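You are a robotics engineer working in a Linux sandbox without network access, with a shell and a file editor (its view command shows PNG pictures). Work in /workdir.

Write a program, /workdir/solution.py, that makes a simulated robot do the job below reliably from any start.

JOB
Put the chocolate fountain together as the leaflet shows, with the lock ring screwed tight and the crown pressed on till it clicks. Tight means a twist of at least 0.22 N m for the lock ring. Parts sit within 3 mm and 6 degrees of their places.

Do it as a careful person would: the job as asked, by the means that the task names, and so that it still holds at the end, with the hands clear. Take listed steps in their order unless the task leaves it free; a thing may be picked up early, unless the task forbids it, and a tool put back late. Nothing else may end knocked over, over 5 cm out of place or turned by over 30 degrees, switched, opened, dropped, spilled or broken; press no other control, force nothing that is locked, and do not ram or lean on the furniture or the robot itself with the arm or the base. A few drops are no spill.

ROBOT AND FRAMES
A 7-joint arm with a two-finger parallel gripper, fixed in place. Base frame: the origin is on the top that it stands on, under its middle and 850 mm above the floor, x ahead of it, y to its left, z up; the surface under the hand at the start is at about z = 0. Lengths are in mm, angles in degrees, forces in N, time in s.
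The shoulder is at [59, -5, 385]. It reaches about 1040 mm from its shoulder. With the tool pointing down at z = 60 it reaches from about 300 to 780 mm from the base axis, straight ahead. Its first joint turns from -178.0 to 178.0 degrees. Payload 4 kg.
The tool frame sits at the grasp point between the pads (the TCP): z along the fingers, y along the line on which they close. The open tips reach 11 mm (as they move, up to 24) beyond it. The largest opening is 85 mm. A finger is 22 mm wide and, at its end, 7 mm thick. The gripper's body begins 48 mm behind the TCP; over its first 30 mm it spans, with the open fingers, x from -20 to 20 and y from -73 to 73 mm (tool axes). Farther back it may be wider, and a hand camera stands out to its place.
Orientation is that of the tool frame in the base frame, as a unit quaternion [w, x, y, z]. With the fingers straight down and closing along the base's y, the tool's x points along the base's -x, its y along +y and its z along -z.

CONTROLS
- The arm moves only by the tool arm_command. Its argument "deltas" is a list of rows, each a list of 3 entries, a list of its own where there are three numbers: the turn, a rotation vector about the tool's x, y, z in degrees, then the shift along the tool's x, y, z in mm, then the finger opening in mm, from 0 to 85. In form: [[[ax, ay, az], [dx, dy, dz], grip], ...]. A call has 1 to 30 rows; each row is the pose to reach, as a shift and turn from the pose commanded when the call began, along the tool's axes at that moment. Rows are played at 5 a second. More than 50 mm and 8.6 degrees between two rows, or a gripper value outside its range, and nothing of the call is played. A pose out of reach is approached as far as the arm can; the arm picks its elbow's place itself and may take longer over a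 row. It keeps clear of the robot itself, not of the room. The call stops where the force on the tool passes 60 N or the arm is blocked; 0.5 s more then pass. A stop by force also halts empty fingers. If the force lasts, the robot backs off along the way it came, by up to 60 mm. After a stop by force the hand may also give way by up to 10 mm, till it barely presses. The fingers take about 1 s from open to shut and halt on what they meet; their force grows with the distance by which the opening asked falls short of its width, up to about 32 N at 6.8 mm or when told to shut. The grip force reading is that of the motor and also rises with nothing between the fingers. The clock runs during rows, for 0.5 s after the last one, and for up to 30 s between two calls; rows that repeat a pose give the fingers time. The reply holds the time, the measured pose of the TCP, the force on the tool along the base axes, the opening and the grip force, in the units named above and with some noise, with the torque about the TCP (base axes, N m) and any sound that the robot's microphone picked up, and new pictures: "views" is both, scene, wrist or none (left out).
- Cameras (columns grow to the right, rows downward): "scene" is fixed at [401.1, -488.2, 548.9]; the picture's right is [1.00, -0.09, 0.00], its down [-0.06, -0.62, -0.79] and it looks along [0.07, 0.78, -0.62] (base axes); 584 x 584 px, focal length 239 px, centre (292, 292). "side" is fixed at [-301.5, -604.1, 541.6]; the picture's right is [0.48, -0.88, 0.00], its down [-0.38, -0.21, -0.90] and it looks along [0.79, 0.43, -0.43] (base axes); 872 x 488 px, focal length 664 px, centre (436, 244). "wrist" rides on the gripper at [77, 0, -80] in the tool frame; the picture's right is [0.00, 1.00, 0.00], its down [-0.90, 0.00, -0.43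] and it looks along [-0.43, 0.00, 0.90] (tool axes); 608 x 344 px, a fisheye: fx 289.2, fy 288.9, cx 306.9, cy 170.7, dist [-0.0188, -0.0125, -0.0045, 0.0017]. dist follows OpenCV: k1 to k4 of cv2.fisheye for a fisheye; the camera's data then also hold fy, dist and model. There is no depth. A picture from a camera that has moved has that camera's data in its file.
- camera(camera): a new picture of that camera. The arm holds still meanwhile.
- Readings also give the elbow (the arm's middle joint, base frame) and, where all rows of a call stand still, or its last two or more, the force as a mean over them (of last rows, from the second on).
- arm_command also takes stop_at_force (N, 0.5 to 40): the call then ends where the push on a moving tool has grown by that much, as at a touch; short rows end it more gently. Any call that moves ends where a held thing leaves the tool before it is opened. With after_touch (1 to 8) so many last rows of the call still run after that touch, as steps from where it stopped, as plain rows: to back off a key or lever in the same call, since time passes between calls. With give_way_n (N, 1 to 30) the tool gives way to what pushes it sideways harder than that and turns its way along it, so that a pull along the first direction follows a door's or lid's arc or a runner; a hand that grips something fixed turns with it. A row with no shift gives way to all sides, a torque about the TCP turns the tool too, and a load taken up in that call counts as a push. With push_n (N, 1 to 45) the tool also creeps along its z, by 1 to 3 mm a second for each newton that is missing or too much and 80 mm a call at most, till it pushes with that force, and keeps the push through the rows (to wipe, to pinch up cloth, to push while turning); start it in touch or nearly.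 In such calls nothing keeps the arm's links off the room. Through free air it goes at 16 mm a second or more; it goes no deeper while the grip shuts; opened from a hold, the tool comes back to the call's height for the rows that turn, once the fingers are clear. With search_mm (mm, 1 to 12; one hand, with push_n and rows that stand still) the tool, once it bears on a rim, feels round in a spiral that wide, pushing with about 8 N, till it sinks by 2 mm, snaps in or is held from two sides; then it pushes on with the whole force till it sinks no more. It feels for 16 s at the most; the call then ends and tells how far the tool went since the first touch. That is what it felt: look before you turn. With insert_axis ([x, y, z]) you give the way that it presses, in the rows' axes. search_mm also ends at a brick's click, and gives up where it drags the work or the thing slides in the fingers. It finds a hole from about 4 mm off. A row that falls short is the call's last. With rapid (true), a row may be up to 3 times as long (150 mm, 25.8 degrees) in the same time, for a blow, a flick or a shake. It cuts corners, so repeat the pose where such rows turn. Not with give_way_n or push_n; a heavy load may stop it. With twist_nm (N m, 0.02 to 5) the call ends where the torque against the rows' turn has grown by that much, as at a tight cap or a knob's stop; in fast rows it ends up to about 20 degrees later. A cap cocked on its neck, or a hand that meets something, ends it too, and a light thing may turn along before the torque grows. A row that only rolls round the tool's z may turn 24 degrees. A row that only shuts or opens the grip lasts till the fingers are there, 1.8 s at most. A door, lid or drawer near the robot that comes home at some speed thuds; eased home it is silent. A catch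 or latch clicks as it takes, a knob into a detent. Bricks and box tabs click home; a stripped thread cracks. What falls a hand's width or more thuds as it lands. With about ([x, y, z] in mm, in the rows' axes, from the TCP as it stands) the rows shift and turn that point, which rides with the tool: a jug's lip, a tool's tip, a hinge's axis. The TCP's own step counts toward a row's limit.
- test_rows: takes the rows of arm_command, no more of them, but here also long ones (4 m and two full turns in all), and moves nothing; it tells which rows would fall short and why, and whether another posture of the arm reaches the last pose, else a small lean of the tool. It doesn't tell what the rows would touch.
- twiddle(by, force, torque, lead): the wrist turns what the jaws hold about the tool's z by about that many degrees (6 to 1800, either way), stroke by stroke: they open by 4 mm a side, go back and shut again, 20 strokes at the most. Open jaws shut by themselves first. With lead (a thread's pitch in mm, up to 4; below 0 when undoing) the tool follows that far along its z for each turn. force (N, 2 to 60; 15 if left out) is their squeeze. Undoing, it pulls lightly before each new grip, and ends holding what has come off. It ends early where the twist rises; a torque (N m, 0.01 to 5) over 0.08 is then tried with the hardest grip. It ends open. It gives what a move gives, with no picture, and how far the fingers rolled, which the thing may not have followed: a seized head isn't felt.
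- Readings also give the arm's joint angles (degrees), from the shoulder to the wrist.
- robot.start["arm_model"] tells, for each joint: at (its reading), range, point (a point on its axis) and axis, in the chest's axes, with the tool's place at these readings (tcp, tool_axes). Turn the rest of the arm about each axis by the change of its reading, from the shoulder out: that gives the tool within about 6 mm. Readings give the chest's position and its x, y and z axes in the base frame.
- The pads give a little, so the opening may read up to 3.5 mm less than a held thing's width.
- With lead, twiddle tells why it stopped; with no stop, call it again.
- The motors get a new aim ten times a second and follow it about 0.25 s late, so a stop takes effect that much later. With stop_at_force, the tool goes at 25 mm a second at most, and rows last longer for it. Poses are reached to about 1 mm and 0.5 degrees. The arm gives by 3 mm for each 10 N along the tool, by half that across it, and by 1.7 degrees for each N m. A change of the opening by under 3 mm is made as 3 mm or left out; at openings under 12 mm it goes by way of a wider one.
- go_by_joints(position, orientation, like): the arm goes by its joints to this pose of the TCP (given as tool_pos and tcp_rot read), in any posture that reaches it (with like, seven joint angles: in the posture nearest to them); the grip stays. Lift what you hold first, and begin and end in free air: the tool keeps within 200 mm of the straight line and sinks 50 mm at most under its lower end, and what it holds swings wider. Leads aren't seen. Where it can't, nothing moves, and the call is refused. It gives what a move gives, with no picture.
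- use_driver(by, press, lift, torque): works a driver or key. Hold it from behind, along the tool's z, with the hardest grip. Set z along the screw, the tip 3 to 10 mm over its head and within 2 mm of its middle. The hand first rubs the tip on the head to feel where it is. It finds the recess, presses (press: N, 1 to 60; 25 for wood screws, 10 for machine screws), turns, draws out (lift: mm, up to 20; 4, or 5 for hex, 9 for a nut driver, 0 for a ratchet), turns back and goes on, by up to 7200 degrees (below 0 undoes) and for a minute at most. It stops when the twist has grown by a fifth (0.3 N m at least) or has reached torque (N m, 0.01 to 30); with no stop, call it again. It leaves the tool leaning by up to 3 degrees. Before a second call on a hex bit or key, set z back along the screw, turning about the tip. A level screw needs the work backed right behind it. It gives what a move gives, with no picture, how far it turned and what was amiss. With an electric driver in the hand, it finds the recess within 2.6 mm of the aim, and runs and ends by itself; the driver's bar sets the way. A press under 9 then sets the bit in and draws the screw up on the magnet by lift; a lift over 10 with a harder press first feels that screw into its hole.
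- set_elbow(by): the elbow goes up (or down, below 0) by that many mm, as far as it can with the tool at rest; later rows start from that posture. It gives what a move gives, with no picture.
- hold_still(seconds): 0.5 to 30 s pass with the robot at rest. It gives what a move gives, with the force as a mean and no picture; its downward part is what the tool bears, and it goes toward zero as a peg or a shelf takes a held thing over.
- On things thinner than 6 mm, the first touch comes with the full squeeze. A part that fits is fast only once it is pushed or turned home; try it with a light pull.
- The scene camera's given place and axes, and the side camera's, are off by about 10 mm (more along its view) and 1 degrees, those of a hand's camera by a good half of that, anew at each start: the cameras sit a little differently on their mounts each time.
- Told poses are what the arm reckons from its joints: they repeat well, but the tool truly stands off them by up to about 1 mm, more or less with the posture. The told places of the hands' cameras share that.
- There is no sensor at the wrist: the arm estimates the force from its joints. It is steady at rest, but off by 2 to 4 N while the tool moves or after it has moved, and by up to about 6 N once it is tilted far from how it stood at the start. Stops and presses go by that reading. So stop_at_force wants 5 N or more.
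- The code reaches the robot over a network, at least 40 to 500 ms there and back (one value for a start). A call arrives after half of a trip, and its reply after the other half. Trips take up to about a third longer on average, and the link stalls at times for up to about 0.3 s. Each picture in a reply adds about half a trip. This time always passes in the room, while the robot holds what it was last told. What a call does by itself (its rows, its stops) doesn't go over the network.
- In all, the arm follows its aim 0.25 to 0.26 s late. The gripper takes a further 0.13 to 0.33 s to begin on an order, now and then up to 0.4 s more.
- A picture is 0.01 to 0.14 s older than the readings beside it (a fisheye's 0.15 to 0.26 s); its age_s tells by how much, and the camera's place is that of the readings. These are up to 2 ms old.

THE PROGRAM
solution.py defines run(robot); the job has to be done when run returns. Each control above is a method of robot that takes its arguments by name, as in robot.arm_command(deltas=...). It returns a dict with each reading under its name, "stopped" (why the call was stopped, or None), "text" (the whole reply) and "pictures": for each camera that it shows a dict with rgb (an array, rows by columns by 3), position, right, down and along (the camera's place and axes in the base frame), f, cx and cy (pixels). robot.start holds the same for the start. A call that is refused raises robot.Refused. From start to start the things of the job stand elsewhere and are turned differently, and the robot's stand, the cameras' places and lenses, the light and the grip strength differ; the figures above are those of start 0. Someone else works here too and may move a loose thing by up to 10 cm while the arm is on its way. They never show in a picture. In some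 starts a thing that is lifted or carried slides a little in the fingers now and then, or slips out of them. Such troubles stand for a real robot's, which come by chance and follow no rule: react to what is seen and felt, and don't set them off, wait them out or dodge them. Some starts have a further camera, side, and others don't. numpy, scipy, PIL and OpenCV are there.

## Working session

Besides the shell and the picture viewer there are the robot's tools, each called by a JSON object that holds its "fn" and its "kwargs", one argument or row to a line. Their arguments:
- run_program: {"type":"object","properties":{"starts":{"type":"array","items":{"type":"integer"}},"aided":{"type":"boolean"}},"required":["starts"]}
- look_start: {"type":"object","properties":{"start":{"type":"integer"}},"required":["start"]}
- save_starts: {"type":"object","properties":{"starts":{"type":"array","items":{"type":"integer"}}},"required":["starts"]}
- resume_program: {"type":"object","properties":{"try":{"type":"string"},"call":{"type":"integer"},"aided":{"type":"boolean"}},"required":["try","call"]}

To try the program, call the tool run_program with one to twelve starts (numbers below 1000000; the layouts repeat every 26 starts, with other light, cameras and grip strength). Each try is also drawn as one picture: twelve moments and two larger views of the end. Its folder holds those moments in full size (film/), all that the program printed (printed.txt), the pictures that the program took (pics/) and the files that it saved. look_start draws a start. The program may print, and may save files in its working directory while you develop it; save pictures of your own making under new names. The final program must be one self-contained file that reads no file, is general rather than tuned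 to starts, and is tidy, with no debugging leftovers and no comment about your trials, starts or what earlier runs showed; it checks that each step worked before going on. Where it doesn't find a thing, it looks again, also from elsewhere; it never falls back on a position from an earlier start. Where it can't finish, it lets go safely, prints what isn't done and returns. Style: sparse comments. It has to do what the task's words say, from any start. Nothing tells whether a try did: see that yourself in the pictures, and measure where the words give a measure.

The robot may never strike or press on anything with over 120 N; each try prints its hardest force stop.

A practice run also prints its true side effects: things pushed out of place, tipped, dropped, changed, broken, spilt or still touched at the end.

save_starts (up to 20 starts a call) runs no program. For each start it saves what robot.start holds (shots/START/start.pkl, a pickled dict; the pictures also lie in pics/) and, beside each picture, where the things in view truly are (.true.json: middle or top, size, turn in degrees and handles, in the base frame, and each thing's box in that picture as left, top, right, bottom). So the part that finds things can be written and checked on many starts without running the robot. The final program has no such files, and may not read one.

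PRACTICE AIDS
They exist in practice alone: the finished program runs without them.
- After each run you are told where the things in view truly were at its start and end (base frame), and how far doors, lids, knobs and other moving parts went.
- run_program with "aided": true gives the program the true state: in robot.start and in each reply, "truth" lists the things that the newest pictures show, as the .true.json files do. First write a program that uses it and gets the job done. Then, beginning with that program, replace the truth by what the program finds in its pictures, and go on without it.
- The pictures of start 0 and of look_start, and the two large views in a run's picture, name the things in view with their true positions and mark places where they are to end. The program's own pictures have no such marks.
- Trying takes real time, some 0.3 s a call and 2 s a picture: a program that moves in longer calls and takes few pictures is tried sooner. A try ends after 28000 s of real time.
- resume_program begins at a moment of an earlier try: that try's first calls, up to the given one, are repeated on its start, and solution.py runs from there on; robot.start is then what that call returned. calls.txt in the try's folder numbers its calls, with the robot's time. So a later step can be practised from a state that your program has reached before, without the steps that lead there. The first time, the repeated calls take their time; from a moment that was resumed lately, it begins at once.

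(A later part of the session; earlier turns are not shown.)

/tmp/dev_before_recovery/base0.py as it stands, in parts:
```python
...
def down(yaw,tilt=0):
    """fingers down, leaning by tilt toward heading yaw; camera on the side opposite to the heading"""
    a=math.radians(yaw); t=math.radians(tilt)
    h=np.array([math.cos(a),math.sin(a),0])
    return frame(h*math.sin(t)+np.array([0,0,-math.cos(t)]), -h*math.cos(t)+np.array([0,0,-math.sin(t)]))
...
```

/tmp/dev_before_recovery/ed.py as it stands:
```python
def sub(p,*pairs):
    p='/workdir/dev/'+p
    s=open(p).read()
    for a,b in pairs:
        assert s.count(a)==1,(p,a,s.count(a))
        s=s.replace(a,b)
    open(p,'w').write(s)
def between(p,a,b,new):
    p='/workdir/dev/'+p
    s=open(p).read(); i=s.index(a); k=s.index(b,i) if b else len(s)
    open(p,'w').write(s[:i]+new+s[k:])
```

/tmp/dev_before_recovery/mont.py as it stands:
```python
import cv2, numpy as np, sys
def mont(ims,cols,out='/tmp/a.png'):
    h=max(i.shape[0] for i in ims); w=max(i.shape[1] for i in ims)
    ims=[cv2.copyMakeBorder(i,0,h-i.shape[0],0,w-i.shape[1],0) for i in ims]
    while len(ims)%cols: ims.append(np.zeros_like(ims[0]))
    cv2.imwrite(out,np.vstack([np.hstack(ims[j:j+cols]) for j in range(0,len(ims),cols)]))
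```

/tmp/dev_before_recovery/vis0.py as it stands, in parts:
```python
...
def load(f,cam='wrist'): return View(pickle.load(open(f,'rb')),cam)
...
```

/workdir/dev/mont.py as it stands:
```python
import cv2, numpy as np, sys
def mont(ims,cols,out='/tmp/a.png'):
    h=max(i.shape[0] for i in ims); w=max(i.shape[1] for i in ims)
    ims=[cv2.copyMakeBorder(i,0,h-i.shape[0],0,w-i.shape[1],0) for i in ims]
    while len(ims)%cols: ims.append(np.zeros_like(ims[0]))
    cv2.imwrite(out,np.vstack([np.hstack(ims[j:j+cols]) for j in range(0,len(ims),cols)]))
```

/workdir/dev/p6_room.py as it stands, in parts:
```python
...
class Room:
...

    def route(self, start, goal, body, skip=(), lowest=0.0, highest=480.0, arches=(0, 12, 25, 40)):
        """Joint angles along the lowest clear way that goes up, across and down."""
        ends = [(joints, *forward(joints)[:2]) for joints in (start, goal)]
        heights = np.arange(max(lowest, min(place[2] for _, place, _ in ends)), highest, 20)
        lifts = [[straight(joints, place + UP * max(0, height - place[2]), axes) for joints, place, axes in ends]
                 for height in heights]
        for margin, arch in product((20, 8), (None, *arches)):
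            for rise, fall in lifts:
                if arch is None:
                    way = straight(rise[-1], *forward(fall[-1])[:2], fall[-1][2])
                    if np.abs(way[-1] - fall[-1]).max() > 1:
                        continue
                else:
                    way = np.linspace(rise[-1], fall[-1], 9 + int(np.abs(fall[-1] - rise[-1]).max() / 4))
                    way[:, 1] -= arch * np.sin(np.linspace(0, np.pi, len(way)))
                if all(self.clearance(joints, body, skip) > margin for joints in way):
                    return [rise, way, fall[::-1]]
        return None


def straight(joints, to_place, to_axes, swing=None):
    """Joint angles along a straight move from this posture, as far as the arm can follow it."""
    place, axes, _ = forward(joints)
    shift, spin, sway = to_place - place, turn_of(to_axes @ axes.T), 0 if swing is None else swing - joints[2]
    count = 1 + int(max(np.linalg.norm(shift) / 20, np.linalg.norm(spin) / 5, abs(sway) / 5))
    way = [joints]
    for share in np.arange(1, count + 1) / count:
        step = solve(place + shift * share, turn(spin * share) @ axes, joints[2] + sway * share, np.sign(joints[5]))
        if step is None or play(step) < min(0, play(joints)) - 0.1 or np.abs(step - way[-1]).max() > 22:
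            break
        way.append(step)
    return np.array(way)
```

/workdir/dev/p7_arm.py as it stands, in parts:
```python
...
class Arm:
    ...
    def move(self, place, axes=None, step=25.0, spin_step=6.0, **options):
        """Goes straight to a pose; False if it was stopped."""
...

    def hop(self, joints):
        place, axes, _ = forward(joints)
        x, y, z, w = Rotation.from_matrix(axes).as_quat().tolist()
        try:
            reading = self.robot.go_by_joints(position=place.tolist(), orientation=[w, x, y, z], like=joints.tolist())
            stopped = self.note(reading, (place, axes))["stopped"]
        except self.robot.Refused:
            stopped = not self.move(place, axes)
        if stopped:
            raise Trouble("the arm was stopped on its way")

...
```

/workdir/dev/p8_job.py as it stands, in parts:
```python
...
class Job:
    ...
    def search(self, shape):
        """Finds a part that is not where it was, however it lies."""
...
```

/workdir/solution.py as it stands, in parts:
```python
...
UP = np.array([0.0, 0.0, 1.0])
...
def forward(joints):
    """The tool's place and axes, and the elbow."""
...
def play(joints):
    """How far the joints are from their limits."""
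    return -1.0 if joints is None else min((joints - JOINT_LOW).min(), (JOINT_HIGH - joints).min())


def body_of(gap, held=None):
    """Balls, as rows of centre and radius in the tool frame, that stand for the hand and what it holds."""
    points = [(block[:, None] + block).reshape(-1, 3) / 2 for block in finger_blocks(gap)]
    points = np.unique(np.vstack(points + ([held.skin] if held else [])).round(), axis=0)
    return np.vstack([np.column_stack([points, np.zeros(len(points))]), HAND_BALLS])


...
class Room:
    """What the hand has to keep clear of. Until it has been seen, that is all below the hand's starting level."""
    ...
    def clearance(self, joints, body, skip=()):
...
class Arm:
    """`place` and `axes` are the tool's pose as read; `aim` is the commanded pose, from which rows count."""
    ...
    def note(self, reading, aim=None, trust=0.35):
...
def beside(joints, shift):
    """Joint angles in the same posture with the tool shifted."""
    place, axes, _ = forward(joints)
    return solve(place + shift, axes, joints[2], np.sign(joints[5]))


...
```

```bash
cd /workdir; grep -h -B1 -A1 REFUSED runs/02[3-6]*/printed.txt | cut -c1-330 | head -90
```

```text
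   #5 arm_c 1 {'views': 'wrist'} t11.3 p[115.1, -315.0, 390.0] F[0.8, -1.3, 0.9] gap 85.3 q3 -2.8  
   REFUSED go_by_joints it found no way there; nothing moved
   #7 arm_c 5  t13.2 p[220.9, -263.1, 390.1] F[1.2, -0.7, 0.1] gap 85.3 q3 -15.4  
--
   #9 arm_c 1 {'views': 'wrist'} t16.2 p[274.0, -237.4, 389.6] F[0.1, 0.6, -1.7] gap 85.3 q3 0.9  
   REFUSED go_by_joints it found no way there; nothing moved
   #11 arm_c 5  t18.9 p[336.5, -137.6, 390.2] F[0.8, -1.0, -0.2] gap 85.3 q3 13.5  
--
   #5 arm_c 1 {'views': 'wrist'} t11.4 p[115.5, -315.2, 390.3] F[-1.5, -1.0, 0.4] gap 85.2 q3 0.6  
   REFUSED go_by_joints it found no way there; nothing moved
   #7 arm_c 5  t13.4 p[221.7, -263.1, 389.9] F[-2.0, 0.0, 1.4] gap 85.2 q3 -11.8  
--
   #5 arm_c 1 {'views': 'wrist'} t12.9 p[115.8, -315.1, 390.1] F[0.1, -0.2, -0.7] gap 85.1 q3 3.0  
   REFUSED go_by_joints it found no way there; nothing moved
   #7 arm_c 5  t16.0 p[221.1, -263.4, 390.0] F[1.2, -2.1, -0.4] gap 85.1 q3 -20.6  
--
   #9 arm_c 1 {'views': 'wrist'} t20.0 p[273.8, -237.5, 390.1] F[-0.6, -0.8, -0.6] gap 85.1 q3 1.5  
   REFUSED go_by_joints it found no way there; nothing moved
   #11 arm_c 5  t23.6 p[336.0, -137.5, 389.6] F[0.0, -3.2, 0.8] gap 85.1 q3 8.6  
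--
   #6 arm_c 1 {'views': 'wrist'} t12.8 p[115.4, -314.7, 389.7] F[3.5, 0.2, 0.2] gap 85.1 q3 0.8  
   REFUSED go_by_joints it found no way there; nothing moved
   #8 arm_c 5  t14.5 p[221.1, -263.2, 389.7] F[-0.5, -0.9, -0.2] gap 85.1 q3 -13.4  
--
   #10 arm_c 1 {'views': 'wrist'} t17.4 p[274.1, -237.5, 390.0] F[0.7, 0.1, -1.5] gap 85.1 q3 1.2  
   REFUSED go_by_joints it found no way there; nothing moved
   #12 arm_c 5  t20.0 p[336.9, -137.9, 389.8] F[0.1, 0.0, -0.1] gap 85.1 q3 13.8  
--
     identify []
   REFUSED go_by_joints it found no way there; nothing moved
   #193 arm_c 5  t419.4 p[266.0, -228.6, 372.4] F[1.3, -0.1, 0.0] gap 85.1 q3 3.7  
   REFUSED go_by_joints it found no way there; nothing moved
   #195 arm_c 5  t420.2 p[262.5, -230.3, 371.9] F[3.0, 1.7, 0.3] gap 85.1 q3 4.1  out of reach, approached as far as the arm can: row 1 (row 1: the arm would meet the robot's body; short by 19.0 mm and 3.0 degrees)
--
   #5 arm_c 1 {'views': 'wrist'} t12.0 p[115.2, -315.1, 390.3] F[3.2, -1.1, 0.1] gap 85.1 q3 0.8  
   REFUSED go_by_joints it found no way there; nothing moved
   #7 arm_c 5  t14.4 p[221.4, -263.4, 390.2] F[1.2, -0.9, 1.0] gap 85.1 q3 -27.1  
--
   #6 arm_c 1 {'views': 'wrist'} t13.4 p[116.2, -314.7, 389.8] F[-0.3, -0.6, 1.5] gap 85.1 q3 0.2  
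   REFUSED go_by_joints it found no way there; nothing moved
   #8 arm_c 5  t15.7 p[221.7, -263.4, 390.1] F[-1.2, 0.9, -1.4] gap 85.1 q3 -8.2  
--
   #5 arm_c 1 {'views': 'wrist'} t11.9 p[116.1, -314.9, 389.9] F[-0.6, 0.1, -0.9] gap 85.1 q3 -0.2  
   REFUSED go_by_joints it found no way there; nothing moved
   #7 arm_c 5  t13.8 p[221.9, -262.9, 390.3] F[-3.2, 1.4, -1.6] gap 85.1 q3 -12.7  
--
   #9 arm_c 1 {'views': 'wrist'} t16.7 p[274.1, -237.7, 389.9] F[-0.9, 0.8, 0.3] gap 85.1 q3 1.8  
   REFUSED go_by_joints it found no way there; nothing moved
   #11 arm_c 5  t19.6 p[336.4, -137.5, 389.7] F[-1.5, 0.7, -1.2] gap 85.1 q3 12.4  
--
   #4 arm_c 1 {'views': 'wrist'} t10.9 p[115.5, -314.9, 390.1] F[1.9, -0.5, -1.9] gap 85.1 q3 0.4  
   REFUSED go_by_joints it found no way there; nothing moved
   #6 arm_c 5  t13.4 p[221.1, -263.5, 390.2] F[0.3, 0.3, -2.6] gap 85.1 q3 -29.6  
--
   #5 arm_c 1 {'views': 'wrist'} t10.9 p[115.7, -315.1, 389.8] F[-0.4, 3.1, 0.9] gap 85.1 q3 0.6  
   REFUSED go_by_joints it found no way there; nothing moved
   #7 arm_c 5  t12.7 p[221.2, -263.3, 389.7] F[1.5, 0.4, 3.8] gap 85.1 q3 -8.3  
--
   #4 arm_c 1 {'views': 'wrist'} t10.8 p[115.7, -315.2, 390.1] F[-0.3, -0.5, -1.4] gap 85.3 q3 2.1  
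   REFUSED go_by_joints it found no way there; nothing moved
   #6 arm_c 5  t13.5 p[221.5, -263.2, 389.8] F[-1.4, -0.1, -1.0] gap 85.3 q3 -9.3  
--
   #341 arm_c 1 {'views': 'wrist'} t722.0 p[115.3, -315.1, 390.1] F[-0.1, -0.1, -1.6] gap 85.3 q3 0.5  
   REFUSED go_by_joints it found no way there; nothing moved
   #343 arm_c 5  t724.7 p[221.8, -263.6, 390.3] F[-2.1, 1.1, -2.3] gap 85.3 q3 -7.7  
--
   #4 arm_c 1 {'views': 'wrist'} t11.1 p[115.7, -315.6, 389.7] F[0.5, 1.7, -0.1] gap 85.2 q3 3.0  
   REFUSED go_by_joints it found no way there; nothing moved
   #6 arm_c 5  t13.3 p[221.6, -263.4, 389.9] F[-1.3, 0.1, 1.0] gap 85.2 q3 -20.0  
--
   #8 arm_c 1 {'views': 'wrist'} t16.9 p[273.9, -237.7, 390.0] F[0.5, 0.6, 0.0] gap 85.2 q3 0.8  
   REFUSED go_by_joints it found no way there; nothing moved
   #10 arm_c 5  t20.1 p[336.6, -137.4, 390.1] F[-1.3, -0.7, -0.6] gap 85.2 q3 13.6  
--
   #96 go_by 0  t174.9 p[453.2, -26.8, 147.1] F[-0.4, -0.3, -1.9] gap 57.5 q3 -18.2 H[-1.4 -0.2 17.2] tilt 0 
   REFUSED go_by_joints it found no way there; nothing moved
   #98 arm_c 9  t177.4 p[636.0, 51.8, 184.4] F[1.1, -1.3, -1.6] gap 57.5 q3 -20.3 H[-1.8 -0.2 17.1] tilt 21 
   REFUSED go_by_joints it found no way there; nothing moved
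   #100 arm_c 6  t179.3 p[616.7, 28.1, 153.9] F[1.7, 0.0, 0.2] gap 57.5 q3 -54.8 H[-1.5  0.3 17. ] tilt 2 
   REFUSED go_by_joints it found no way there; nothing moved
   #102 arm_c 1  t180.2 p[616.0, 18.4, 153.5] F[0.7, -0.5, -0.7] gap 57.5 q3 -54.7 H[-1.5  0.1 17.6] tilt 0 
--
   #213 go_by 0  t482.0 p[555.0, 14.5, 265.7] F[1.7, -0.6, -1.4] gap 23.9 q3 0.4 H[-30.6  -0.4  40.1] tilt 90 
   REFUSED go_by_joints it found no way there; nothing moved
   #215 arm_c 12  t485.0 p[619.9, 16.0, 228.8] F[0.1, -0.7, -2.2] gap 23.9 q3 12.5 H[-30.2  -0.8  40.2] tilt 75 
   REFUSED go_by_joints it found no way there; nothing moved
   #217 arm_c 12  t488.2 p[615.4, 23.9, 248.5] F[-0.2, -0.2, -1.7] gap 23.9 q3 63.6 H[-31.   -0.9  40.5] tilt 20 
--
   #394 go_by 0  t858.4 p[237.9, 258.9, 255.8] F[1.3, -2.4, 2.3] gap 85.1 q3 1.0  
   REFUSED go_by_joints it found no way there; nothing moved [  80.    17.8    0.   122.4   30.3   53.2 -131.3] [72.8, 18.1, 1.0, 120.3, 21.6, 51.1, -105.5]
```

```bash
cd /workdir; cat > dev/ex13.py <<'EOF'


def run(robot):
    import pickle
    arm, room = Arm(robot), Room(robot.start)
    rng = np.random.default_rng(1)
    body = body_of(85)
    log = []
    while len(log) < 260:
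        here = arm.joints
        goal = here + rng.uniform(-1, 1, 7) * [35, 25, 15, 25, 58, 58, 58]
        goal[2] *= 0.7
        if play(goal) < 5 or abs(goal[0]) > 70 or abs(goal[5]) > 75: continue
        way = np.linspace(here, goal, 8)
        if any(room.clearance(q, body) < 15 for q in way[1:]): continue
        place, axes, _ = forward(goal)
        if axes[2, 2] > -0.2 or place[2] > 600: continue
        x, y, z, w = Rotation.from_matrix(axes).as_quat().tolist()
        try:
            r = robot.go_by_joints(position=place.tolist(), orientation=[w, x, y, z], like=goal.tolist())
            arm.note(r, (place, axes)); log.append((here, goal, arm.joints, r['text'], r['time']))
        except robot.Refused as e:
            log.append((here, goal, None, str(e), 0))
    pickle.dump(log, open('hops.pkl', 'wb'))
    print(sum(l[2] is None for l in log), 'refused of', len(log))
EOF
cat dev/p[0-9]_*.py dev/ex13.py > solution.py
```

```text
(no output)
```

{"fn": "run_program", "kwargs": {
  "starts": [4],
  "aided": true
}}

```text
start 4: the program ran to its end; ended at 771 s after 260 calls; force stops 0; side effects: none; picture: runs/027_start4/film.png
truly, at the start (base frame, mm): fountain base middle [433.0, -206.0, 48.0], turned 2.0 degrees; fountain basin middle [238.0, -144.0, 18.0], turned -1.0 degrees; fountain auger middle [100.0, -263.0, 78.0], turned 0.0 degrees; fountain column middle [100.0, -173.0, 80.0], turned 0.0 degrees; large fountain tier middle [605.0, -232.0, 18.0], turned 172.0 degrees; medium fountain tier middle [755.0, -228.0, 17.0], turned -2.0 degrees; small fountain tier middle [609.0, -65.0, 15.0], turned 95.0 degrees; lock ring middle [407.0, -50.0, 7.0], turned -25.0 degrees; fountain crown middle [762.0, -119.0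, 12.0], turned -109.0 degrees; fountain leaflet middle [364.0, 132.0, 133.0], turned 0.0 degrees
truly, at the end (base frame, mm): fountain base middle [433.0, -206.0, 48.0], turned 2.0 degrees; fountain basin middle [238.0, -144.0, 18.0], turned -1.0 degrees; fountain auger middle [100.0, -263.0, 78.0], turned 0.0 degrees; fountain column middle [100.0, -173.0, 80.0], turned 0.0 degrees; large fountain tier middle [605.0, -232.0, 18.0], turned 172.0 degrees; medium fountain tier middle [755.0, -228.0, 17.0], turned -2.0 degrees; small fountain tier middle [609.0, -65.0, 15.0], turned 95.0 degrees; lock ring middle [407.0, -50.0, 7.0], turned -25.0 degrees; fountain crown middle [762.0, -119.0, 12.0], turned -109.0 degrees
0 refused of 260
```

```bash
cd /workdir; cat > /tmp/hops.py <<'EOF'
import pickle, numpy as np
np.set_printoptions(suppress=True, precision=1, linewidth=200)
log=pickle.load(open('runs/027_start4/hops.pkl','rb'))
cross=[l for l in log if l[0][5]*l[1][5]<0]
print(len(cross),'crossings')
dev=np.array([np.abs(l[2]-l[1]).max() for l in log]); print(np.percentile(dev,[50,90,99,100]))
for l in sorted(log,key=lambda l:-np.abs(l[2]-l[1]).max())[:8]: print(l[0],l[1],l[2])
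print(log[0][3])
EOF
python3 /tmp/hops.py; grep -h -B4 -A6 "REFUSED.*-64.3" runs/026_start4/printed.txt | cut -c1-250;  grep -h -B4 -A10 "REFUSED.*-69.1" runs/026_start4/printed.txt | cut -c1-250
```

```text
67 crossings
[ 2.   6.4 19.8 90. ]
[ -8.5  17.3   6.6 114.3  75.6  -3.  -30.3] [-34.6  14.2   4.   95.1  42.6  -0.5 -45.2] [ -36.1   14.2    2.2   94.9  132.6    0.1 -135. ]
[ 51.5  40.9 -13.2  76.4 -57.   18.8  64.9] [ 33.6  39.7  -2.2  74.1 -24.2  -0.4  53.7] [ 33.7  39.7  -2.2  74.1 -51.5  -0.4  80.9]
[-31.6  30.8   2.   84.3  42.3 -11.   84.2] [-15.6  36.2   3.3  67.6  38.   -1.3  76.7] [-16.4  36.3   1.9  67.3  18.   -0.8  97.1]
[-27.    4.8  17.3 120.3 -44.3  15.5 -24.6] [-56.   -0.3  16.1 122.4 -11.3 -11.1 -81. ] [-36.7  -0.4  35.5 122.3 -10.7 -11.  -81.6]
[  -2.9   -6.9  -19.3  127.3 -123.2   13.5  129.9] [  17.     0.5   -4.2  135.4 -100.5   16.7  148. ] [   5.9    0.5  -15.7  135.6 -102.4   16.4  149.8]
[ 52.3  15.9   5.4 106.6 109.3  -8.2  47.9] [ 68.4   2.1  10.9 116.6  66.3  -5.8  -2.4] [ 57.6   2.1  -0.2 116.5  66.7  -5.4  -2.8]
[  0.9  12.4 -10.9  96.7  55.7  42.7 -28.1] [ 15.7  -2.6  -4.9 112.7 105.9   3.5   9.2] [  5.   -2.7 -15.1 112.6 104.4   3.   10.5]
[ -2.6  12.  -10.2 104.   -5.   42.8 -20.9] [-29.2  -2.2  -9.5 123.  -24.3  38.5 -23.2] [-18.9  -2.2   0.6 123.2 -23.8  38.2 -23.6]
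time: 3.1
tool_pos: [737.9, -126.5, 547.0]
tcp_rot: [0.462, -0.065, 0.878, -0.112]
contact_force: [-0.4, 2.4, 2.2]
torque: [-0.23, 0.32, -0.57]
finger_gap: 85.1
grip_force: 0.0
joint angles: [8.3, 17.8, 27.4, 86.5, -30.9, 23.0, -135.5]
elbow: [191.0, 13.0, 784.0]
chest position: [-0.1, 0.1, 384.8]
chest axes: [[1.0, 0.0, 0.0], [0.0, 1.0, 0.0], [0.0, 0.0, 1.0]]
> put_down 
DROPPED laid column 90
   #167 go_by 0  t365.7 p[109.5, -172.2, 322.4] F[0.8, 1.6, -4.5] gap 31.6 q3 -1.2 H[-50.6  -0.1  42.7] tilt 0 
   #168 go_by 0  t369.3 p[297.3, -440.2, 270.5] F[-0.6, 2.1, -0.4] gap 31.6 q3 1.0 H[-50.7   0.   42.6] tilt 54 
   REFUSED go_by_joints it found no way there; nothing moved [-64.3  19.1  -0.1 117.8 -59.9  28.5 -17.6] [-44.8, 23.6, 1.0, 120.1, -107.9, -27.8, -1.2]
   #170 arm_c 8  t371.8 p[385.7, -380.1, 304.4] F[-1.0, 1.4, -1.1] gap 31.6 q3 -67.8 H[-51.   -0.   41.9] tilt 77 
   REFUSED go_by_joints it found no way there; nothing moved [-79.6  15.3   0.  115.8 -20.9  75.3 -30.5] [-110.3, 36.6, -67.8, 116.8, -138.2, -19.2, 68.2]
   #172 arm_c 11  t374.6 p[204.4, -200.3, 322.5] F[0.5, -0.7, -2.4] gap 31.6 q3 -92.5 H[-50.1  -0.2  42.6] tilt 91 
   #173 go_by 0  t387.1 p[204.8, -200.7, 208.3] F[0.5, -1.0, -1.4] gap 31.6 q3 1.7 H[-50.1  -0.7  42.2] tilt 91 
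   #174 go_by 0  t388.7 p[205.1, -200.3, 94.1] F[-0.5, -1.4, -0.5] gap 31.6 q3 0.4 H[-50.4  -0.4  42.4] tilt 91 
   #175 arm_c 5 {'stop_at_force': 8} t390.8 p[205.5, -200.2, 57.0] F[-0.1, -0.6, -1.8] gap 31.6 q3 -1.5 H[-50.1  -0.   42.2] tilt 91 
   #223 go_by 0  t496.2 p[246.9, -153.8, 168.9] F[-0.9, -1.0, -3.6] gap 43.7 q3 3.3 H[-4.7 -0.3  7.6] tilt 95 
   #224 go_by 0  t497.9 p[246.0, -153.4, 268.8] F[0.1, -1.1, -1.1] gap 43.7 q3 3.9 H[-4.9 -0.2  7.3] tilt 95 
   #225 go_by 0  t498.9 p[246.2, -153.7, 288.8] F[-1.6, -1.0, -1.0] gap 43.7 q3 -0.2 H[-4.8 -0.6  7.4] tilt 95 
   #226 go_by 0  t502.7 p[294.2, -500.3, 270.3] F[-1.4, 2.2, 0.1] gap 43.7 q3 1.0 H[-4.3 -0.3  7.1] tilt 85 
   REFUSED go_by_joints it found no way there; nothing moved [-69.1  33.5   0.3 110.5  34.9  41.6 -18.4] [-70.9, 25.3, 1.0, 117.8, 91.6, -12.5, -23.0]
   #228 arm_c 12  t506.0 p[95.8, -431.8, 195.8] F[1.6, 0.7, -1.1] gap 43.7 q3 74.3 H[-5.2 -0.6  7.5] tilt 58 
   REFUSED go_by_joints it found no way there; nothing moved [-67.1  41.1   0.  103.8 -19.7  92.5 -12.9] [-25.5, 55.5, 74.3, 111.9, 136.0, -47.5, -123.7]
   #230 arm_c 14  t509.4 p[239.1, -154.6, 289.2] F[-0.2, -1.3, -4.2] gap 43.7 q3 66.4 H[-5.5  0.1  7.9] tilt 0 
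   REFUSED go_by_joints it found no way there; nothing moved [-67.1  58.4   0.  103.3 -20.2  76.8  -7.2] [-28.6, 59.0, 66.4, 105.1, 146.1, -115.3, -150.6]
   #232 arm_c 6  t511.4 p[238.0, -153.4, 150.5] F[-0.8, 0.4, -4.2] gap 43.7 q3 57.4 H[-4.7  0.   7. ] tilt 0 
   REFUSED go_by_joints it found no way there; nothing moved [-67.1  61.    0.  102.5 -20.4  75.   -6.5] [-32.2, 74.6, 57.4, 104.7, 133.4, -104.9, -147.2]
   #234 arm_c 1  t512.2 p[238.0, -153.8, 130.6] F[-0.8, -1.3, -2.9] gap 43.7 q3 56.0 H[-4.8  0.   7.4] tilt 0 
   #235 arm_c 5 {'stop_at_force': 8} t514.3 p[238.2, -153.9, 93.9] F[-1.0, 0.0, -3.3] gap 43.7 q3 53.7 H[-4.6  0.2  7.6] tilt 0 
   #236 arm_c 11 {'stop_at_force': 6} t517.1 p[238.5, -154.2, 72.1] F[-2.3, -0.7, -2.5] gap 43.7 q3 53.0 H[-5.4  0.5  7.5] tilt 0 
> let_go column
```

```bash
cd /workdir; cat > dev/ex13.py <<'EOF'


def run(robot):
    np.set_printoptions(suppress=True, precision=1, linewidth=200)
    arm = Arm(robot)
    here = arm.joints
    goal = np.array([-64.3, 19.1, -0.1, 117.8, -59.9, 28.5, -17.6])
    def go(q):
        place, axes, _ = forward(q)
        x, y, z, w = Rotation.from_matrix(axes).as_quat().tolist()
        try:
            r = robot.go_by_joints(position=place.tolist(), orientation=[w, x, y, z], like=q.tolist())
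            arm.note(r, (place, axes)); return True
        except robot.Refused as e:
            return False
    print(here, arm.place)
    for s in (1, 0.9, 0.75, 0.5, 0.25, 0.1):
        q = here + (goal - here) * s
        ok = go(q)
        print(s, q, forward(q)[0], ok, arm.joints)
        if ok:
            print('   on to goal', go(goal), arm.joints)
            print('   back', go(here), arm.joints)
    for dz in (30, 60, 120):
        q = beside(goal, UP * dz)
        ok = go(q); print('raised', dz, ok)
        if ok: print('   back', go(here))
    for d1 in (-20, -10, 10, 20):
        q = goal + np.array([d1, 0, 0, 0, 0, 0, 0])
        ok = go(q); print('joint1', d1, ok, forward(q)[0])
        if ok: print('   back', go(here))
EOF
cat dev/p[0-9]_*.py dev/ex13.py > solution.py; sed -n 164,172p runs/026_start4/calls.txt | cut -c1-150
```

```text
164 361.0 s arm_command
165 362.1 s arm_command
166 363.5 s arm_command
167 365.7 s go_by_joints
168 369.3 s go_by_joints
169 371.8 s arm_command
170 374.6 s arm_command
171 387.1 s go_by_joints
172 388.7 s go_by_joints
```

{"fn": "resume_program", "kwargs": {
  "try": "026_start4",
  "call": 168,
  "aided": true
}}

```text
start 4: the program ran to its end; ended at 385 s after 22 calls; force stops 0; side effects: cf column is still touched; picture: runs/028_start4/film.png
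truly, at the start (base frame, mm): fountain base middle [433.0, -206.0, 48.0], turned 2.0 degrees; fountain basin middle [238.0, -144.0, 18.0], turned -1.0 degrees; fountain auger middle [100.0, -263.0, 78.0], turned 0.0 degrees; fountain column middle [100.0, -173.0, 80.0], turned 0.0 degrees; large fountain tier middle [605.0, -232.0, 18.0], turned 172.0 degrees; medium fountain tier middle [755.0, -228.0, 17.0], turned -2.0 degrees; small fountain tier middle [609.0, -65.0, 15.0], turned 95.0 degrees; lock ring middle [407.0, -50.0, 7.0], turned -25.0 degrees; fountain crown middle [762.0, -119.0, 12.0], turned -109.0 degrees; fountain leaflet middle [364.0, 132.0, 133.0], turned 0.0 degrees
truly, at the end (base frame, mm): fountain base middle [433.0, -206.0, 48.0], turned 1.0 degrees; fountain basin middle [433.0, -202.0, 88.0], turned 95.0 degrees; fountain auger middle [433.0, -202.0, 148.0], turned 120.0 degrees; fountain column middle [537.0, -199.0, 282.0], turned 124.0 degrees; large fountain tier middle [605.0, -232.0, 18.0], turned 172.0 degrees; medium fountain tier middle [755.0, -228.0, 17.0], turned -2.0 degrees; small fountain tier middle [609.0, -65.0, 15.0], turned 95.0 degrees; lock ring middle [433.0, -202.0, 80.0], turned -34.0 degrees; fountain crown middle [762.0, -119.0, 12.0], turned -109.0 degrees
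[ -44.7   23.7    1.   120.  -108.1  -27.9   -1.2] [ 297.4 -440.3  270.6]
1 [-64.3  19.1  -0.1 117.8 -59.9  28.5 -17.6] [ 385.8 -380.4  303.8] False [ -44.7   23.7    1.   120.  -108.1  -27.9   -1.2]
0.9 [-62.3  19.6   0.  118.  -64.7  22.9 -16. ] [ 391.8 -398.9  304.1] False [ -44.7   23.7    1.   120.  -108.1  -27.9   -1.2]
0.75 [-59.4  20.3   0.2 118.4 -71.9  14.4 -13.5] [ 393.5 -423.2  303. ] False [ -44.7   23.7    1.   120.  -108.1  -27.9   -1.2]
0.5 [-54.5  21.4   0.4 118.9 -84.    0.3  -9.4] [ 378.3 -450.7  296.4] True [-56.7  21.4  -2.4 118.9 -93.5  -0.9   0.4]
   on to goal True [-62.8  19.1   1.6 117.8 -60.3  28.8 -17.3]
   back False [-62.8  19.1   1.6 117.8 -60.3  28.8 -17.3]
0.25 [-49.6  22.6   0.7 119.5 -96.  -13.8  -5.3] [ 344.4 -457.5  284.3] False [-62.8  19.1   1.6 117.8 -60.3  28.8 -17.3]
0.1 [ -46.6   23.2    0.9  119.8 -103.2  -22.3   -2.8] [ 317.3 -450.2  275.9] False [-62.8  19.1   1.6 117.8 -60.3  28.8 -17.3]
raised 30 True
   back False
raised 60 True
   back False
raised 120 True
   back False
joint1 -20 True [ 236.  -468.8  303.8]
   back False
joint1 -10 True [ 314.8 -431.1  303.8]
   back False
joint1 10 True [ 446.9 -318.   303.8]
   back False
joint1 20 True [ 496.2 -246.   303.8]
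   back False
```

```bash
cd /workdir; cat /tmp/plan2.py; echo ----; cat dev/lib.py; echo; sed -n 543,551p runs/026_start4/printed.txt | cut -c1-200; sed -n 538,543p runs/026_start4/printed.txt | cut -c1-200
```

```text
exec(open('/workdir/dev/lib.py').read())
from multiprocessing import Pool
def one(st):
    j=job_of(st); R=np.random.default_rng(st); bad=[]; n=0
    S=survey_of(st); S=S if isinstance(S,list) else S['views']
    side=np.sign(j.parts[BASE].foot[1]+50)
    for sh in STEPS:
        home=j.parts[sh]
        for k in range(3 if sh in (AUGER,COLUMN) else 1 if sh.lies_at else 0):
            while True:
                axis=turn(level(R.uniform(0,360))*R.choice(sh.lies_at))@UP; m=j.parts[BASE].foot+level(R.uniform(0,360))*R.uniform(110,300)
                part=Solid(sh,m-axis*sh.height/2,axis); part=part.moved(UP*(1-part.bottom)); P=part.skin
                if -320<m[1]<170 and all(np.linalg.norm((P-o.foot)[:,:2],axis=1).min()>min(o.shape.radius,75) for o in j.parts.values() if o.shape is not sh) and all((P@n.T-o).max(1).min()>0 for n,o in j.room.blocks+j.room.fixed): break
            j.parts[sh]=part; n+=1
            try: j.plan_grasp(part)
            except Trouble: bad.append(part)
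        j.parts[sh]=Solid(sh,j.parts[BASE].at(STEPS[sh].seat)); j.built.append(sh)
    j=job_of(st); xs,ys=np.meshgrid(np.arange(0,1000,3),np.arange(250,-380,-3)); P=np.stack([xs,ys,0*xs],-1); im=np.full(xs.shape+(3,),255,np.uint8)
    def uv(p): return int(p[0]/3),int((250-p[1])/3)
    for nn,o in j.room.blocks+j.room.fixed: im[((P+UP*10)@nn.T-o).max(-1)<0]=(180,230,180)
    for p in j.parts.values(): cv2.circle(im,uv(p.foot),int((91 if p.shape is BASE else p.shape.radius)/3),(255,0,0),1) if p.shape is not BASIN else 0
    for p in bad:
        cv2.polylines(im,[cv2.convexHull(np.array([uv(q) for q in p.skin]))],True,(0,0,255)); cv2.circle(im,uv(p.at(p.shape.height)),2,0,-1)
    cv2.rectangle(im,(0,0),im.shape[1::-1],0)
    return st,n,[p.shape.name for p in bad],im
if __name__=='__main__':
    with Pool(2) as p: Rr=p.map(one,STARTS)
    for r in Rr: print(r[:3])
    mont([r[3] for r in Rr],4)
----
import sys, glob, pickle, time, os
sys.path.insert(0,'/workdir/dev')
from mont import mont
for _f in sorted(glob.glob('/workdir/dev/p[0-9]*_*.py')):
    exec(compile(open(_f).read(),_f,'exec'))
np.set_printoptions(suppress=True,precision=2,linewidth=170)
def ld(f): return pickle.load(open(f,'rb'))
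def overlay(view,solids,sc=3,pad=14,others=(),size=None,dots=True):
    P=[]
    for s in solids:
        pts,_=seen_outline(view,s,[o for o in list(solids)+list(others) if o is not s]); P.append(view.project(s.world(pts)))
    P=np.vstack(P)
    if len(P)==0: return np.zeros((50,50,3),np.uint8)
    lo=np.maximum(P.min(0)-pad,0).astype(int); hi=np.minimum(P.max(0)+pad,[607,343]).astype(int)
    if size: sc=size/max(hi-lo)
    im=(255*(view.rgb[lo[1]:hi[1],lo[0]:hi[0],::-1]/255.)**0.75).astype(np.uint8)
    im=cv2.resize(im,None,fx=sc,fy=sc,interpolation=cv2.INTER_CUBIC)
    if dots:
        for p in P: cv2.circle(im,tuple(np.round(((p-lo+0.5)*sc-0.5)*8).astype(int)),8,(0,0,255),-1,cv2.LINE_AA,3)
    return im
SH={'fountain base':BASE,'fountain basin':BASIN,'lock ring':RING,'fountain auger':AUGER,'fountain column':COLUMN,'large fountain tier':LARGE,'medium fountain tier':MEDIUM,'small fountain tier':SMALL,'fountain crown':CROWN}
def true_solids(s):
    T={}
    for f in glob.glob(f'/workdir/shots/{s%26}/pics/*.true.json'):
        import json
        J=json.load(open(f)); J=J if isinstance(J,list) else J.get('things',J)
        for t in J: T[t['name']]=t
    return solids_of(T.values())
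def solids_of(T):
    out={}
    for t in T:
        if t['name'] in SH:
            sh=SH[t['name']]; c=np.array(t['centre'],float)
            if sh is BASE: c[:2]+=4*level(t['yaw']+90)[:2]
            out[sh]=Solid(sh,[c[0],c[1],t['foot_top_z'][0] if t['tilt']==0 else c[2]-sh.height/2])
    return out
def rzmap(pairs,rs,zs,others=()):
    """pairs: (view, solid); support of each circle, visibility from the solid"""
    a=np.linspace(0,2*np.pi,72,endpoint=False); e=np.stack([np.cos(a),np.sin(a),0*a],-1)
    S=np.zeros((len(zs),len(rs)))
    for v,s in pairs:
        g=np.log(v.colour.mean(2)+25); gx=cv2.Sobel(g,cv2.CV_32F,1,0,ksize=3)/8; gy=cv2.Sobel(g,cv2.CV_32F,0,1,ksize=3)/8
        for i,z in enumerate(zs):
            uv=v.project(s.world(rs[:,None,None]*e+UP*z)); t=unit(np.roll(uv,-1,1)-np.roll(uv,1,1))
            A=v.sample(gx,uv,cv2.INTER_CUBIC); B=v.sample(gy,uv,cv2.INTER_CUBIC); gn=A*t[...,1]-B*t[...,0]; gt=A*t[...,0]+B*t[...,1]
            S[i]+=(np.sqrt(np.maximum(gn**2-2*gt**2,0)+1e-4)**0.5*v.shows(uv)).mean(1)
    return S/len(pairs)
def rzshow(S,rs,zs,sh,sc=8,n=10):
    from scipy.ndimage import maximum_filter
    d=rs[1]-rs[0]; m=(S==maximum_filter(S,size=(int(3/d)|1,int(1.5/d)|1))); I=np.argwhere(m); I=I[np.argsort(-S[m])][:n]
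    print(sh.name,[(round(float(rs[j]),1),round(float(zs[i]),1),round(float(S[i,j])*1000)) for i,j in I])
    im=cv2.applyColorMap((255*(S-S.min())/(S.max()-S.min())).astype(np.uint8)[::-1],cv2.COLORMAP_VIRIDIS)
    im=cv2.resize(im,None,fx=sc*d,fy=sc*d,interpolation=cv2.INTER_CUBIC)
    P=np.column_stack([(sh.section[:,0]-rs[0]+d/2)*sc,(zs[-1]-sh.section[:,1]+d/2)*sc]).astype(np.int32)
    cv2.polylines(im,[P],True,(0,0,255),1)
    return im
def bundle(groups,e,zsig=0.001,span=0):
    """groups: list of (views, solid)"""
    def arrange(v):
        out=[]
        for k,(V,s) in enumerate(groups):
            m=s.moved(v[6+3*k:9+3*k])
            for w in V: w.mount(e+v[:6]); out.append((w,m))
        return out
    v,sup,n=align(arrange,[4,4,4,.5,.5,.5]+[3,3,zsig]*len(groups)); arrange(v)
    return e+v[:6],[s.moved(v[6+3*k:9+3*k]) for k,(V,s) in enumerate(groups)],sup
def refine(pairs,extra=(),walls=()):
    sh=pairs[0][1].shape; out=[]
    import copy
    for kind,item in [('rim',r) for r in list(sh.rims)+list(extra)]+[('wall',w) for w in list(sh.walls)+list(walls)]:
        one=copy.copy(sh); one.rims=np.array([item] if kind=='rim' else []).reshape(-1,2); one.walls=np.array([item] if kind=='wall' else []).reshape(-1,4)
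        if kind=='wall': one.rims=np.array([[0.01,-500]])
        def arrange(v):
            o=[]
            for view,s in pairs:
                m=Solid(one,s.foot+s.axis*v[1],s.axis); k=1+v[0]/item[0]; base=m.axes.copy()
                m.world=lambda P,m=m,k=k: (P*[k,k,1])@m.axes.T+m.foot
                m.hides=lambda P,eye,m=m,k=k,s=s: s.hides(s.world(m.local(P)/[k,k,1]),eye)
                o.append((view,m))
            return o
        v,sup,n=align(arrange,[2,3 if kind=='rim' else 0.01])
        print(f'   {sh.name} {kind} {np.array(item)} -> dr {v[0]:.2f} dz {v[1]:.2f}  support {sup:.2f} n {n}')
def survey_of(s): return ld(glob.glob(f'/workdir/runs/01[79]_start{s}/survey.pkl')[0])
STARTS=[0,1,2,3,4,5,6,7,8,9,10,11,12,13,14]
BYNAME={s.name:s for s in SH.values()}
class FakeRobot:
    def __init__(s,st): s.start=ld(f'/workdir/shots/{st}/start.pkl')
def job_of(st):
    P,pts=ld('/tmp/rooms.pkl')[st]
    j=Job(FakeRobot(st)); j.parts.update({BYNAME[n]:Solid(BYNAME[n],f) for n,f in P.items()}); j.room.furnish(pts); j.homes={s:j.parts[s].foot for s in STEPS if not s.tall}; return j
def views_of(d):
    V=ld(d+'/views.pkl'); out=[]
    for i,x in enumerate(V):
        v=View(x['reading'],x['error']); v.x=x; v.index=i
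        v.stack=[Solid(BYNAME[n],f,a) for n,f,a in x['stack']]
        v.truth={SH[t['name']]:t for t in x['reading'].get('truth',[]) if t['name'] in SH}
        v.before=Solid(BYNAME[x['held'][0]],*x['held'][1:]) if 'held' in x else None
        out.append(v)
    return out
def drops(pattern='024'):
    out=[]
    for d in sorted(glob.glob(f'/workdir/runs/{pattern}_start*')):
        X=ld(d+'/views.pkl')
        for i,x in enumerate(X):
            if 'drop' in x:
                D=dict(x['drop']); D['dir']=d; D['shape']=BYNAME[D['shape']]
                D['views']=[View(y['reading'],y['error']) for y in X[i:D['last']]]
                D['parts']={BYNAME[n]:Solid(BYNAME[n],*p) for n,p in D['parts'].items()}
                out.append(D)
    return out
def crop(v,c,half,size):
    p=v.project(np.array(c,float)); k=half*289/np.linalg.norm(v.place-c)
    M=np.array([[size/2/k,0,size/2-p[0]*size/2/k],[0,size/2/k,size/2-p[1]*size/2/k]])
    return cv2.warpAffine((255*(v.rgb[...,::-1]/255.)**0.8).astype(np.uint8),M,(size,size),flags=cv2.INTER_CUBIC),M

!! TROUBLE there is no clear way for the arm
   locate = v70-73 13.4/0.79 [ 568.1 -321.3   17.6] lean 2 TRUE [568.0, -322.0, 17.0] tilt 2 rel [ 135.1 -119.9   17. ]
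> take large tier
> plan_grasp 
   plan_grasp = pad [ 0.   0.  38.3] z [ 7.1  0.  -7.1] x [7.1 0.  7.1] w 51.7 turning False q [ -14.3   77.5    0.    41.    36.    88.3 -130.2]
!! TROUBLE there is no clear way for the arm
Once more, as there is no clear way for the arm.
> let_go large tier
   #402 arm_c 5 {'stop_at_force': 20} t862.1 p[423.7, -430.1, 322.1] F[-1.5, -1.0, 0.5] gap 84.8 q3 -0.6  
   #397 go_by 0  t847.1 p[454.3, -242.7, 292.2] F[-1.3, -1.5, 2.0] gap 84.8 q3 -21.7  
   #398 arm_c 1 {'views': 'wrist'} t847.8 p[454.4, -242.7, 292.0] F[-1.3, -1.4, 1.9] gap 84.8 q3 -21.7  
   #399 go_by 0  t850.6 p[437.8, -344.8, 278.3] F[0.9, 0.4, 1.6] gap 84.8 q3 -11.9  
   #400 go_by 0  t852.6 p[424.2, -430.4, 266.4] F[-1.0, -0.7, 0.8] gap 84.8 q3 -1.0  
   #401 arm_c 1 {'views': 'wrist'} t853.4 p[424.3, -430.1, 266.7] F[-1.2, -0.8, 1.0] gap 84.8 q3 -1.0  
!! TROUBLE there is no clear way for the arm
```

```bash
cd /workdir; grep -n -B16 "not in the hand" runs/026_start7/printed.txt | grep -v "go_by" | cut -c1-210 | head -60; grep -n -A22 "w 4 turning True" runs/026_start{3,4,13}/printed.txt | grep -E "stop_at_force': 20|arm_c 2 " | cut -c1-200 | head -20
```

```text
410-> take large tier
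411-> plan_grasp 
412-   plan_grasp = pad [  0.  -59.3   0. ] z [0.  3.1 9.5] x [10.  0.  0.] w 4 turning True q [ -59.3   45.7    0.   109.7   -7.1   41.6 -100.4]
416-   #298 arm_c 1  t739.1 p[256.7, -281.8, 98.4] F[2.4, -0.9, -1.2] gap 20.4 q3 2.2  
417-   #299 arm_c 1 {'views': 'wrist'} t740.1 p[256.7, -281.8, 98.4] F[2.4, -0.9, -1.3] gap 20.4 q3 2.2  
418-     fit v[56] large tier foot [ 237.5 -203.7   32.2] tilt [-0.  -0.2] moved [0.2 0.5 0.1] sup 0.62 n 290
419-   #300 arm_c 12 {'stop_at_force': 8} t743.6 p[253.1, -264.9, 45.5] F[2.2, -0.6, -0.6] gap 20.4 q3 1.4  
420-   #301 arm_c 1 {'views': 'wrist'} t744.7 p[253.3, -265.4, 45.8] F[2.2, -0.4, -0.6] gap 20.4 q3 1.4  
421-     fit v[57] large tier foot [ 237.5 -204.2   33.2] tilt [-0.  -0.2] moved [ 0.1 -0.5  1. ] sup 0.56 n 289
422-     fit v[56, 57] large tier foot [ 237.3 -204.4   33.2] tilt [-0.  -0.2] moved [-0.2 -0.7  1. ] sup 0.59 n 579
423-   #302 arm_c 1  t746.2 p[253.3, -265.3, 45.8] F[1.9, -0.6, -0.4] gap 20.4 q3 1.4  
424-   #303 arm_c 1  t748.1 p[253.4, -265.0, 48.5] F[2.1, -0.1, 6.1] gap 7.0 q3 1.2  
425-   #304 arm_c 2  t749.3 p[253.4, -265.0, 48.5] F[2.2, -0.2, 6.3] gap 7.0 q3 1.2  
426:!! TROUBLE the large tier is not in the hand
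427:Once more, as the large tier is not in the hand.
--
466-> take large tier
467-> plan_grasp 
468-   plan_grasp = pad [  0.  -59.3   0. ] z [0.  3.1 9.5] x [10.  0.  0.] w 4 turning True q [-56.4  46.3   0.  108.1  -4.7  43.1 -97.3]
472-   #340 arm_c 1  t836.4 p[267.3, -280.2, 97.6] F[0.5, -1.0, -1.1] gap 20.0 q3 1.6  
473-   #341 arm_c 1 {'views': 'wrist'} t837.5 p[267.3, -280.2, 97.6] F[0.8, -1.0, -1.1] gap 20.0 q3 1.6  
474-     fit v[66] large tier foot [ 236.5 -205.8   32.1] tilt [-0.  -0.1] moved [-0.   0.5 -0. ] sup 0.60 n 292
475-   #342 arm_c 12 {'stop_at_force': 8} t840.9 p[260.4, -264.2, 44.5] F[0.9, 0.5, 0.0] gap 20.0 q3 1.3  
476-   #343 arm_c 1 {'views': 'wrist'} t842.0 p[260.4, -264.6, 45.2] F[1.2, 0.0, -0.3] gap 20.0 q3 1.3  
477-     fit v[67] large tier foot [ 237.  -205.5   32.5] tilt [-0.  -0.1] moved [0.5 0.2 0.4] sup 0.56 n 289
478-     fit v[66, 67] large tier foot [ 236.3 -205.9   32.8] tilt [-0.  -0.1] moved [-0.2 -0.2  0.7] sup 0.58 n 579
479-   #344 arm_c 1  t843.3 p[260.7, -264.6, 46.2] F[1.7, -0.4, -0.3] gap 20.0 q3 1.4  
480-   #345 arm_c 1  t845.2 p[260.2, -264.2, 48.5] F[1.9, 1.0, 5.0] gap 7.8 q3 1.0  
481-   #346 arm_c 2  t846.6 p[260.2, -264.2, 48.5] F[2.1, 1.1, 5.2] gap 7.8 q3 1.0  
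482:!! TROUBLE the large tier is not in the hand
483:Once more, as the large tier is not in the hand.
runs/026_start4/printed.txt-495-   #361 arm_c 2  t770.4 p[589.7, -155.8, 49.8] F[-0.9, -1.2, 3.8] gap 5.6 q3 2.0  
runs/026_start4/printed.txt-496-   #362 arm_c 3 {'stop_at_force': 20} t771.6 p[589.6, -154.9, 59.8] F[2.1, -0.6, 2.2] gap 3.9 q3 1.5 H[ 1.3 44.7 55.9] tilt 172 
runs/026_start13/printed.txt-602-   #438 arm_c 2  t948.3 p[291.8, 258.8, 42.5] F[0.8, -2.5, -1.8] gap 4.0 q3 -2.8  
runs/026_start13/printed.txt-603-   #439 arm_c 3 {'stop_at_force': 20} t949.5 p[291.2, 258.1, 54.5] F[0.7, -1.8, -2.7] gap 4.0 q3 -2.6 H[  0.7 -29.5  36.8] tilt 176 
```

```bash
cd /workdir; cat > /tmp/evid.py <<'EOF'
import re,glob,sys,numpy as np,collections
T=collections.defaultdict(list);F=collections.defaultdict(list)
for f in sorted(sum([glob.glob(f'/workdir/runs/{p}_start*/printed.txt') for p in sys.argv[1:]],[])):
    sh=None
    for l in open(f):
        if l.startswith('> search'): sh=l[9:].strip()
        if 'locate =' in l and 'TRUE' in l:
            t=np.array(eval(re.search(r'TRUE (\[.*?\])',l).group(1)))
            for e,s,p,lean in re.findall(r'(\d+\.\d)/(\d\.\d+) \[(.*?)\] lean (\d+)',l):
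                p=np.array(p.split(),float)
                (T if np.linalg.norm(p-t)<15 else F)[sh].append(float(e))
for k in T: print(k,'true',sorted(T[k])[:14],'false',sorted(F[k])[::-1][:8])
EOF
python3 /tmp/evid.py 025 026
```

```text
medium tier true [8.8, 9.4] false []
auger true [3.2, 3.4] false [3.1, 1.9]
small tier true [7.1, 7.9, 8.5, 8.6, 8.6, 8.8, 9.1, 9.3, 9.5, 10.3, 10.4, 10.6] false [1.2]
lock ring true [4.5, 5.2, 10.2, 10.8] false [2.3, 1.5, 1.2, 1.1]
basin true [9.4, 10.0] false []
column true [2.3, 2.3, 2.3, 2.3, 2.4, 2.4, 2.5, 2.6, 2.6, 2.7, 2.8, 2.9, 2.9, 3.3] false [1.5, 1.1, 1.1, 1.1, 1.1, 1.1]
large tier true [10.5, 10.5, 10.8, 11.0, 11.2, 11.2, 11.3, 11.4, 11.6, 12.6, 12.7, 12.9, 13.1, 13.2] false []
```

```bash
cd /workdir; cat dev/ed.py; cp -r dev /tmp/dev_ctx3; python3 - <<'EOF'
exec(open('/workdir/dev/ed.py').read())
sub('p7_arm.py',
('''    def hop(self, joints):
        place''','''    def hop(self, joints, halvings=2):
        """Goes to a posture by the joints; a hop that is refused is made in halves, and at last in a straight line."""
        place'''),
('''            stopped = not self.move(place, axes)
''','''            if halvings:
                self.hop((self.joints + joints) / 2, halvings - 1)
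                self.hop(joints, halvings - 1)
                return
            stopped = not self.move(place, axes, stop_at_force=20)
'''))
between('p6_room.py','    def route(self','def straight(','''    def passable(self, way, body, skip, margin, leaving):
        """True if the way keeps the margin or, leaving a tight spot, gets no tighter till it does."""
        need = -math.inf if leaving else margin
        for joints in way:
            room = self.clearance(joints, body, skip)
            if room < need:
                return False
            need = min(margin, max(need, room - 3))
        return need == margin

    def route(self, start, goal, body, skip=(), lowest=0.0, highest=480.0, arches=(0, 12, 25, 40), leaving=False):
        """Joint angles along the lowest clear way that goes up, across and down."""
        ends = [(joints, *forward(joints)[:2]) for joints in (start, goal)]
        heights = np.arange(max(lowest, min(place[2] for _, place, _ in ends)), highest, 20)
        lifts = [[straight(joints, place + UP * max(0, height - place[2]), axes) for joints, place, axes in ends]
                 for height in heights]
        for margin, arch in product((20, 8), (None, *arches)):
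            for rise, fall in lifts:
                if arch is None:
                    way = straight(rise[-1], *forward(fall[-1])[:2], fall[-1][2])
                    if np.abs(way[-1] - fall[-1]).max() > 1:
                        continue
                else:
                    way = np.linspace(rise[-1], fall[-1], 9 + int(np.abs(fall[-1] - rise[-1]).max() / 4))
                    way[:, 1] -= arch * np.sin(np.linspace(0, np.pi, len(way)))
                if self.passable(way, body, skip, margin, leaving):
                    return [rise, way, fall[::-1]]
        return None


''')
EOF
grep -n "def route" -B14 -A3 dev/p6_room.py | head -30; grep -n "^def straight" -B4 dev/p6_room.py
```

```text
def sub(p,*pairs):
    p='/workdir/dev/'+p
    s=open(p).read()
    for a,b in pairs:
        assert s.count(a)==1,(p,a,s.count(a))
        s=s.replace(a,b)
    open(p,'w').write(s)
def between(p,a,b,new):
    p='/workdir/dev/'+p
    s=open(p).read(); i=s.index(a); k=s.index(b,i) if b else len(s)
    open(p,'w').write(s[:i]+new+s[k:])
156-        cost, way = best
157-        room = min(self.clearance(way[0], body, skip), self.clearance(way[-1], body, skip) - 12)
158-        return (cost + max(0, 25 - room) ** 2 / 8, way[0]) if room > 2 else (math.inf, None)
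159-
160-    def passable(self, way, body, skip, margin, leaving):
161-        """True if the way keeps the margin or, leaving a tight spot, gets no tighter till it does."""
162-        need = -math.inf if leaving else margin
163-        for joints in way:
164-            room = self.clearance(joints, body, skip)
165-            if room < need:
166-                return False
167-            need = min(margin, max(need, room - 3))
168-        return need == margin
169-
170:    def route(self, start, goal, body, skip=(), lowest=0.0, highest=480.0, arches=(0, 12, 25, 40), leaving=False):
171-        """Joint angles along the lowest clear way that goes up, across and down."""
172-        ends = [(joints, *forward(joints)[:2]) for joints in (start, goal)]
173-        heights = np.arange(max(lowest, min(place[2] for _, place, _ in ends)), highest, 20)
186-                    return [rise, way, fall[::-1]]
187-        return None
188-
189-
190:def straight(joints, to_place, to_axes, swing=None):
```

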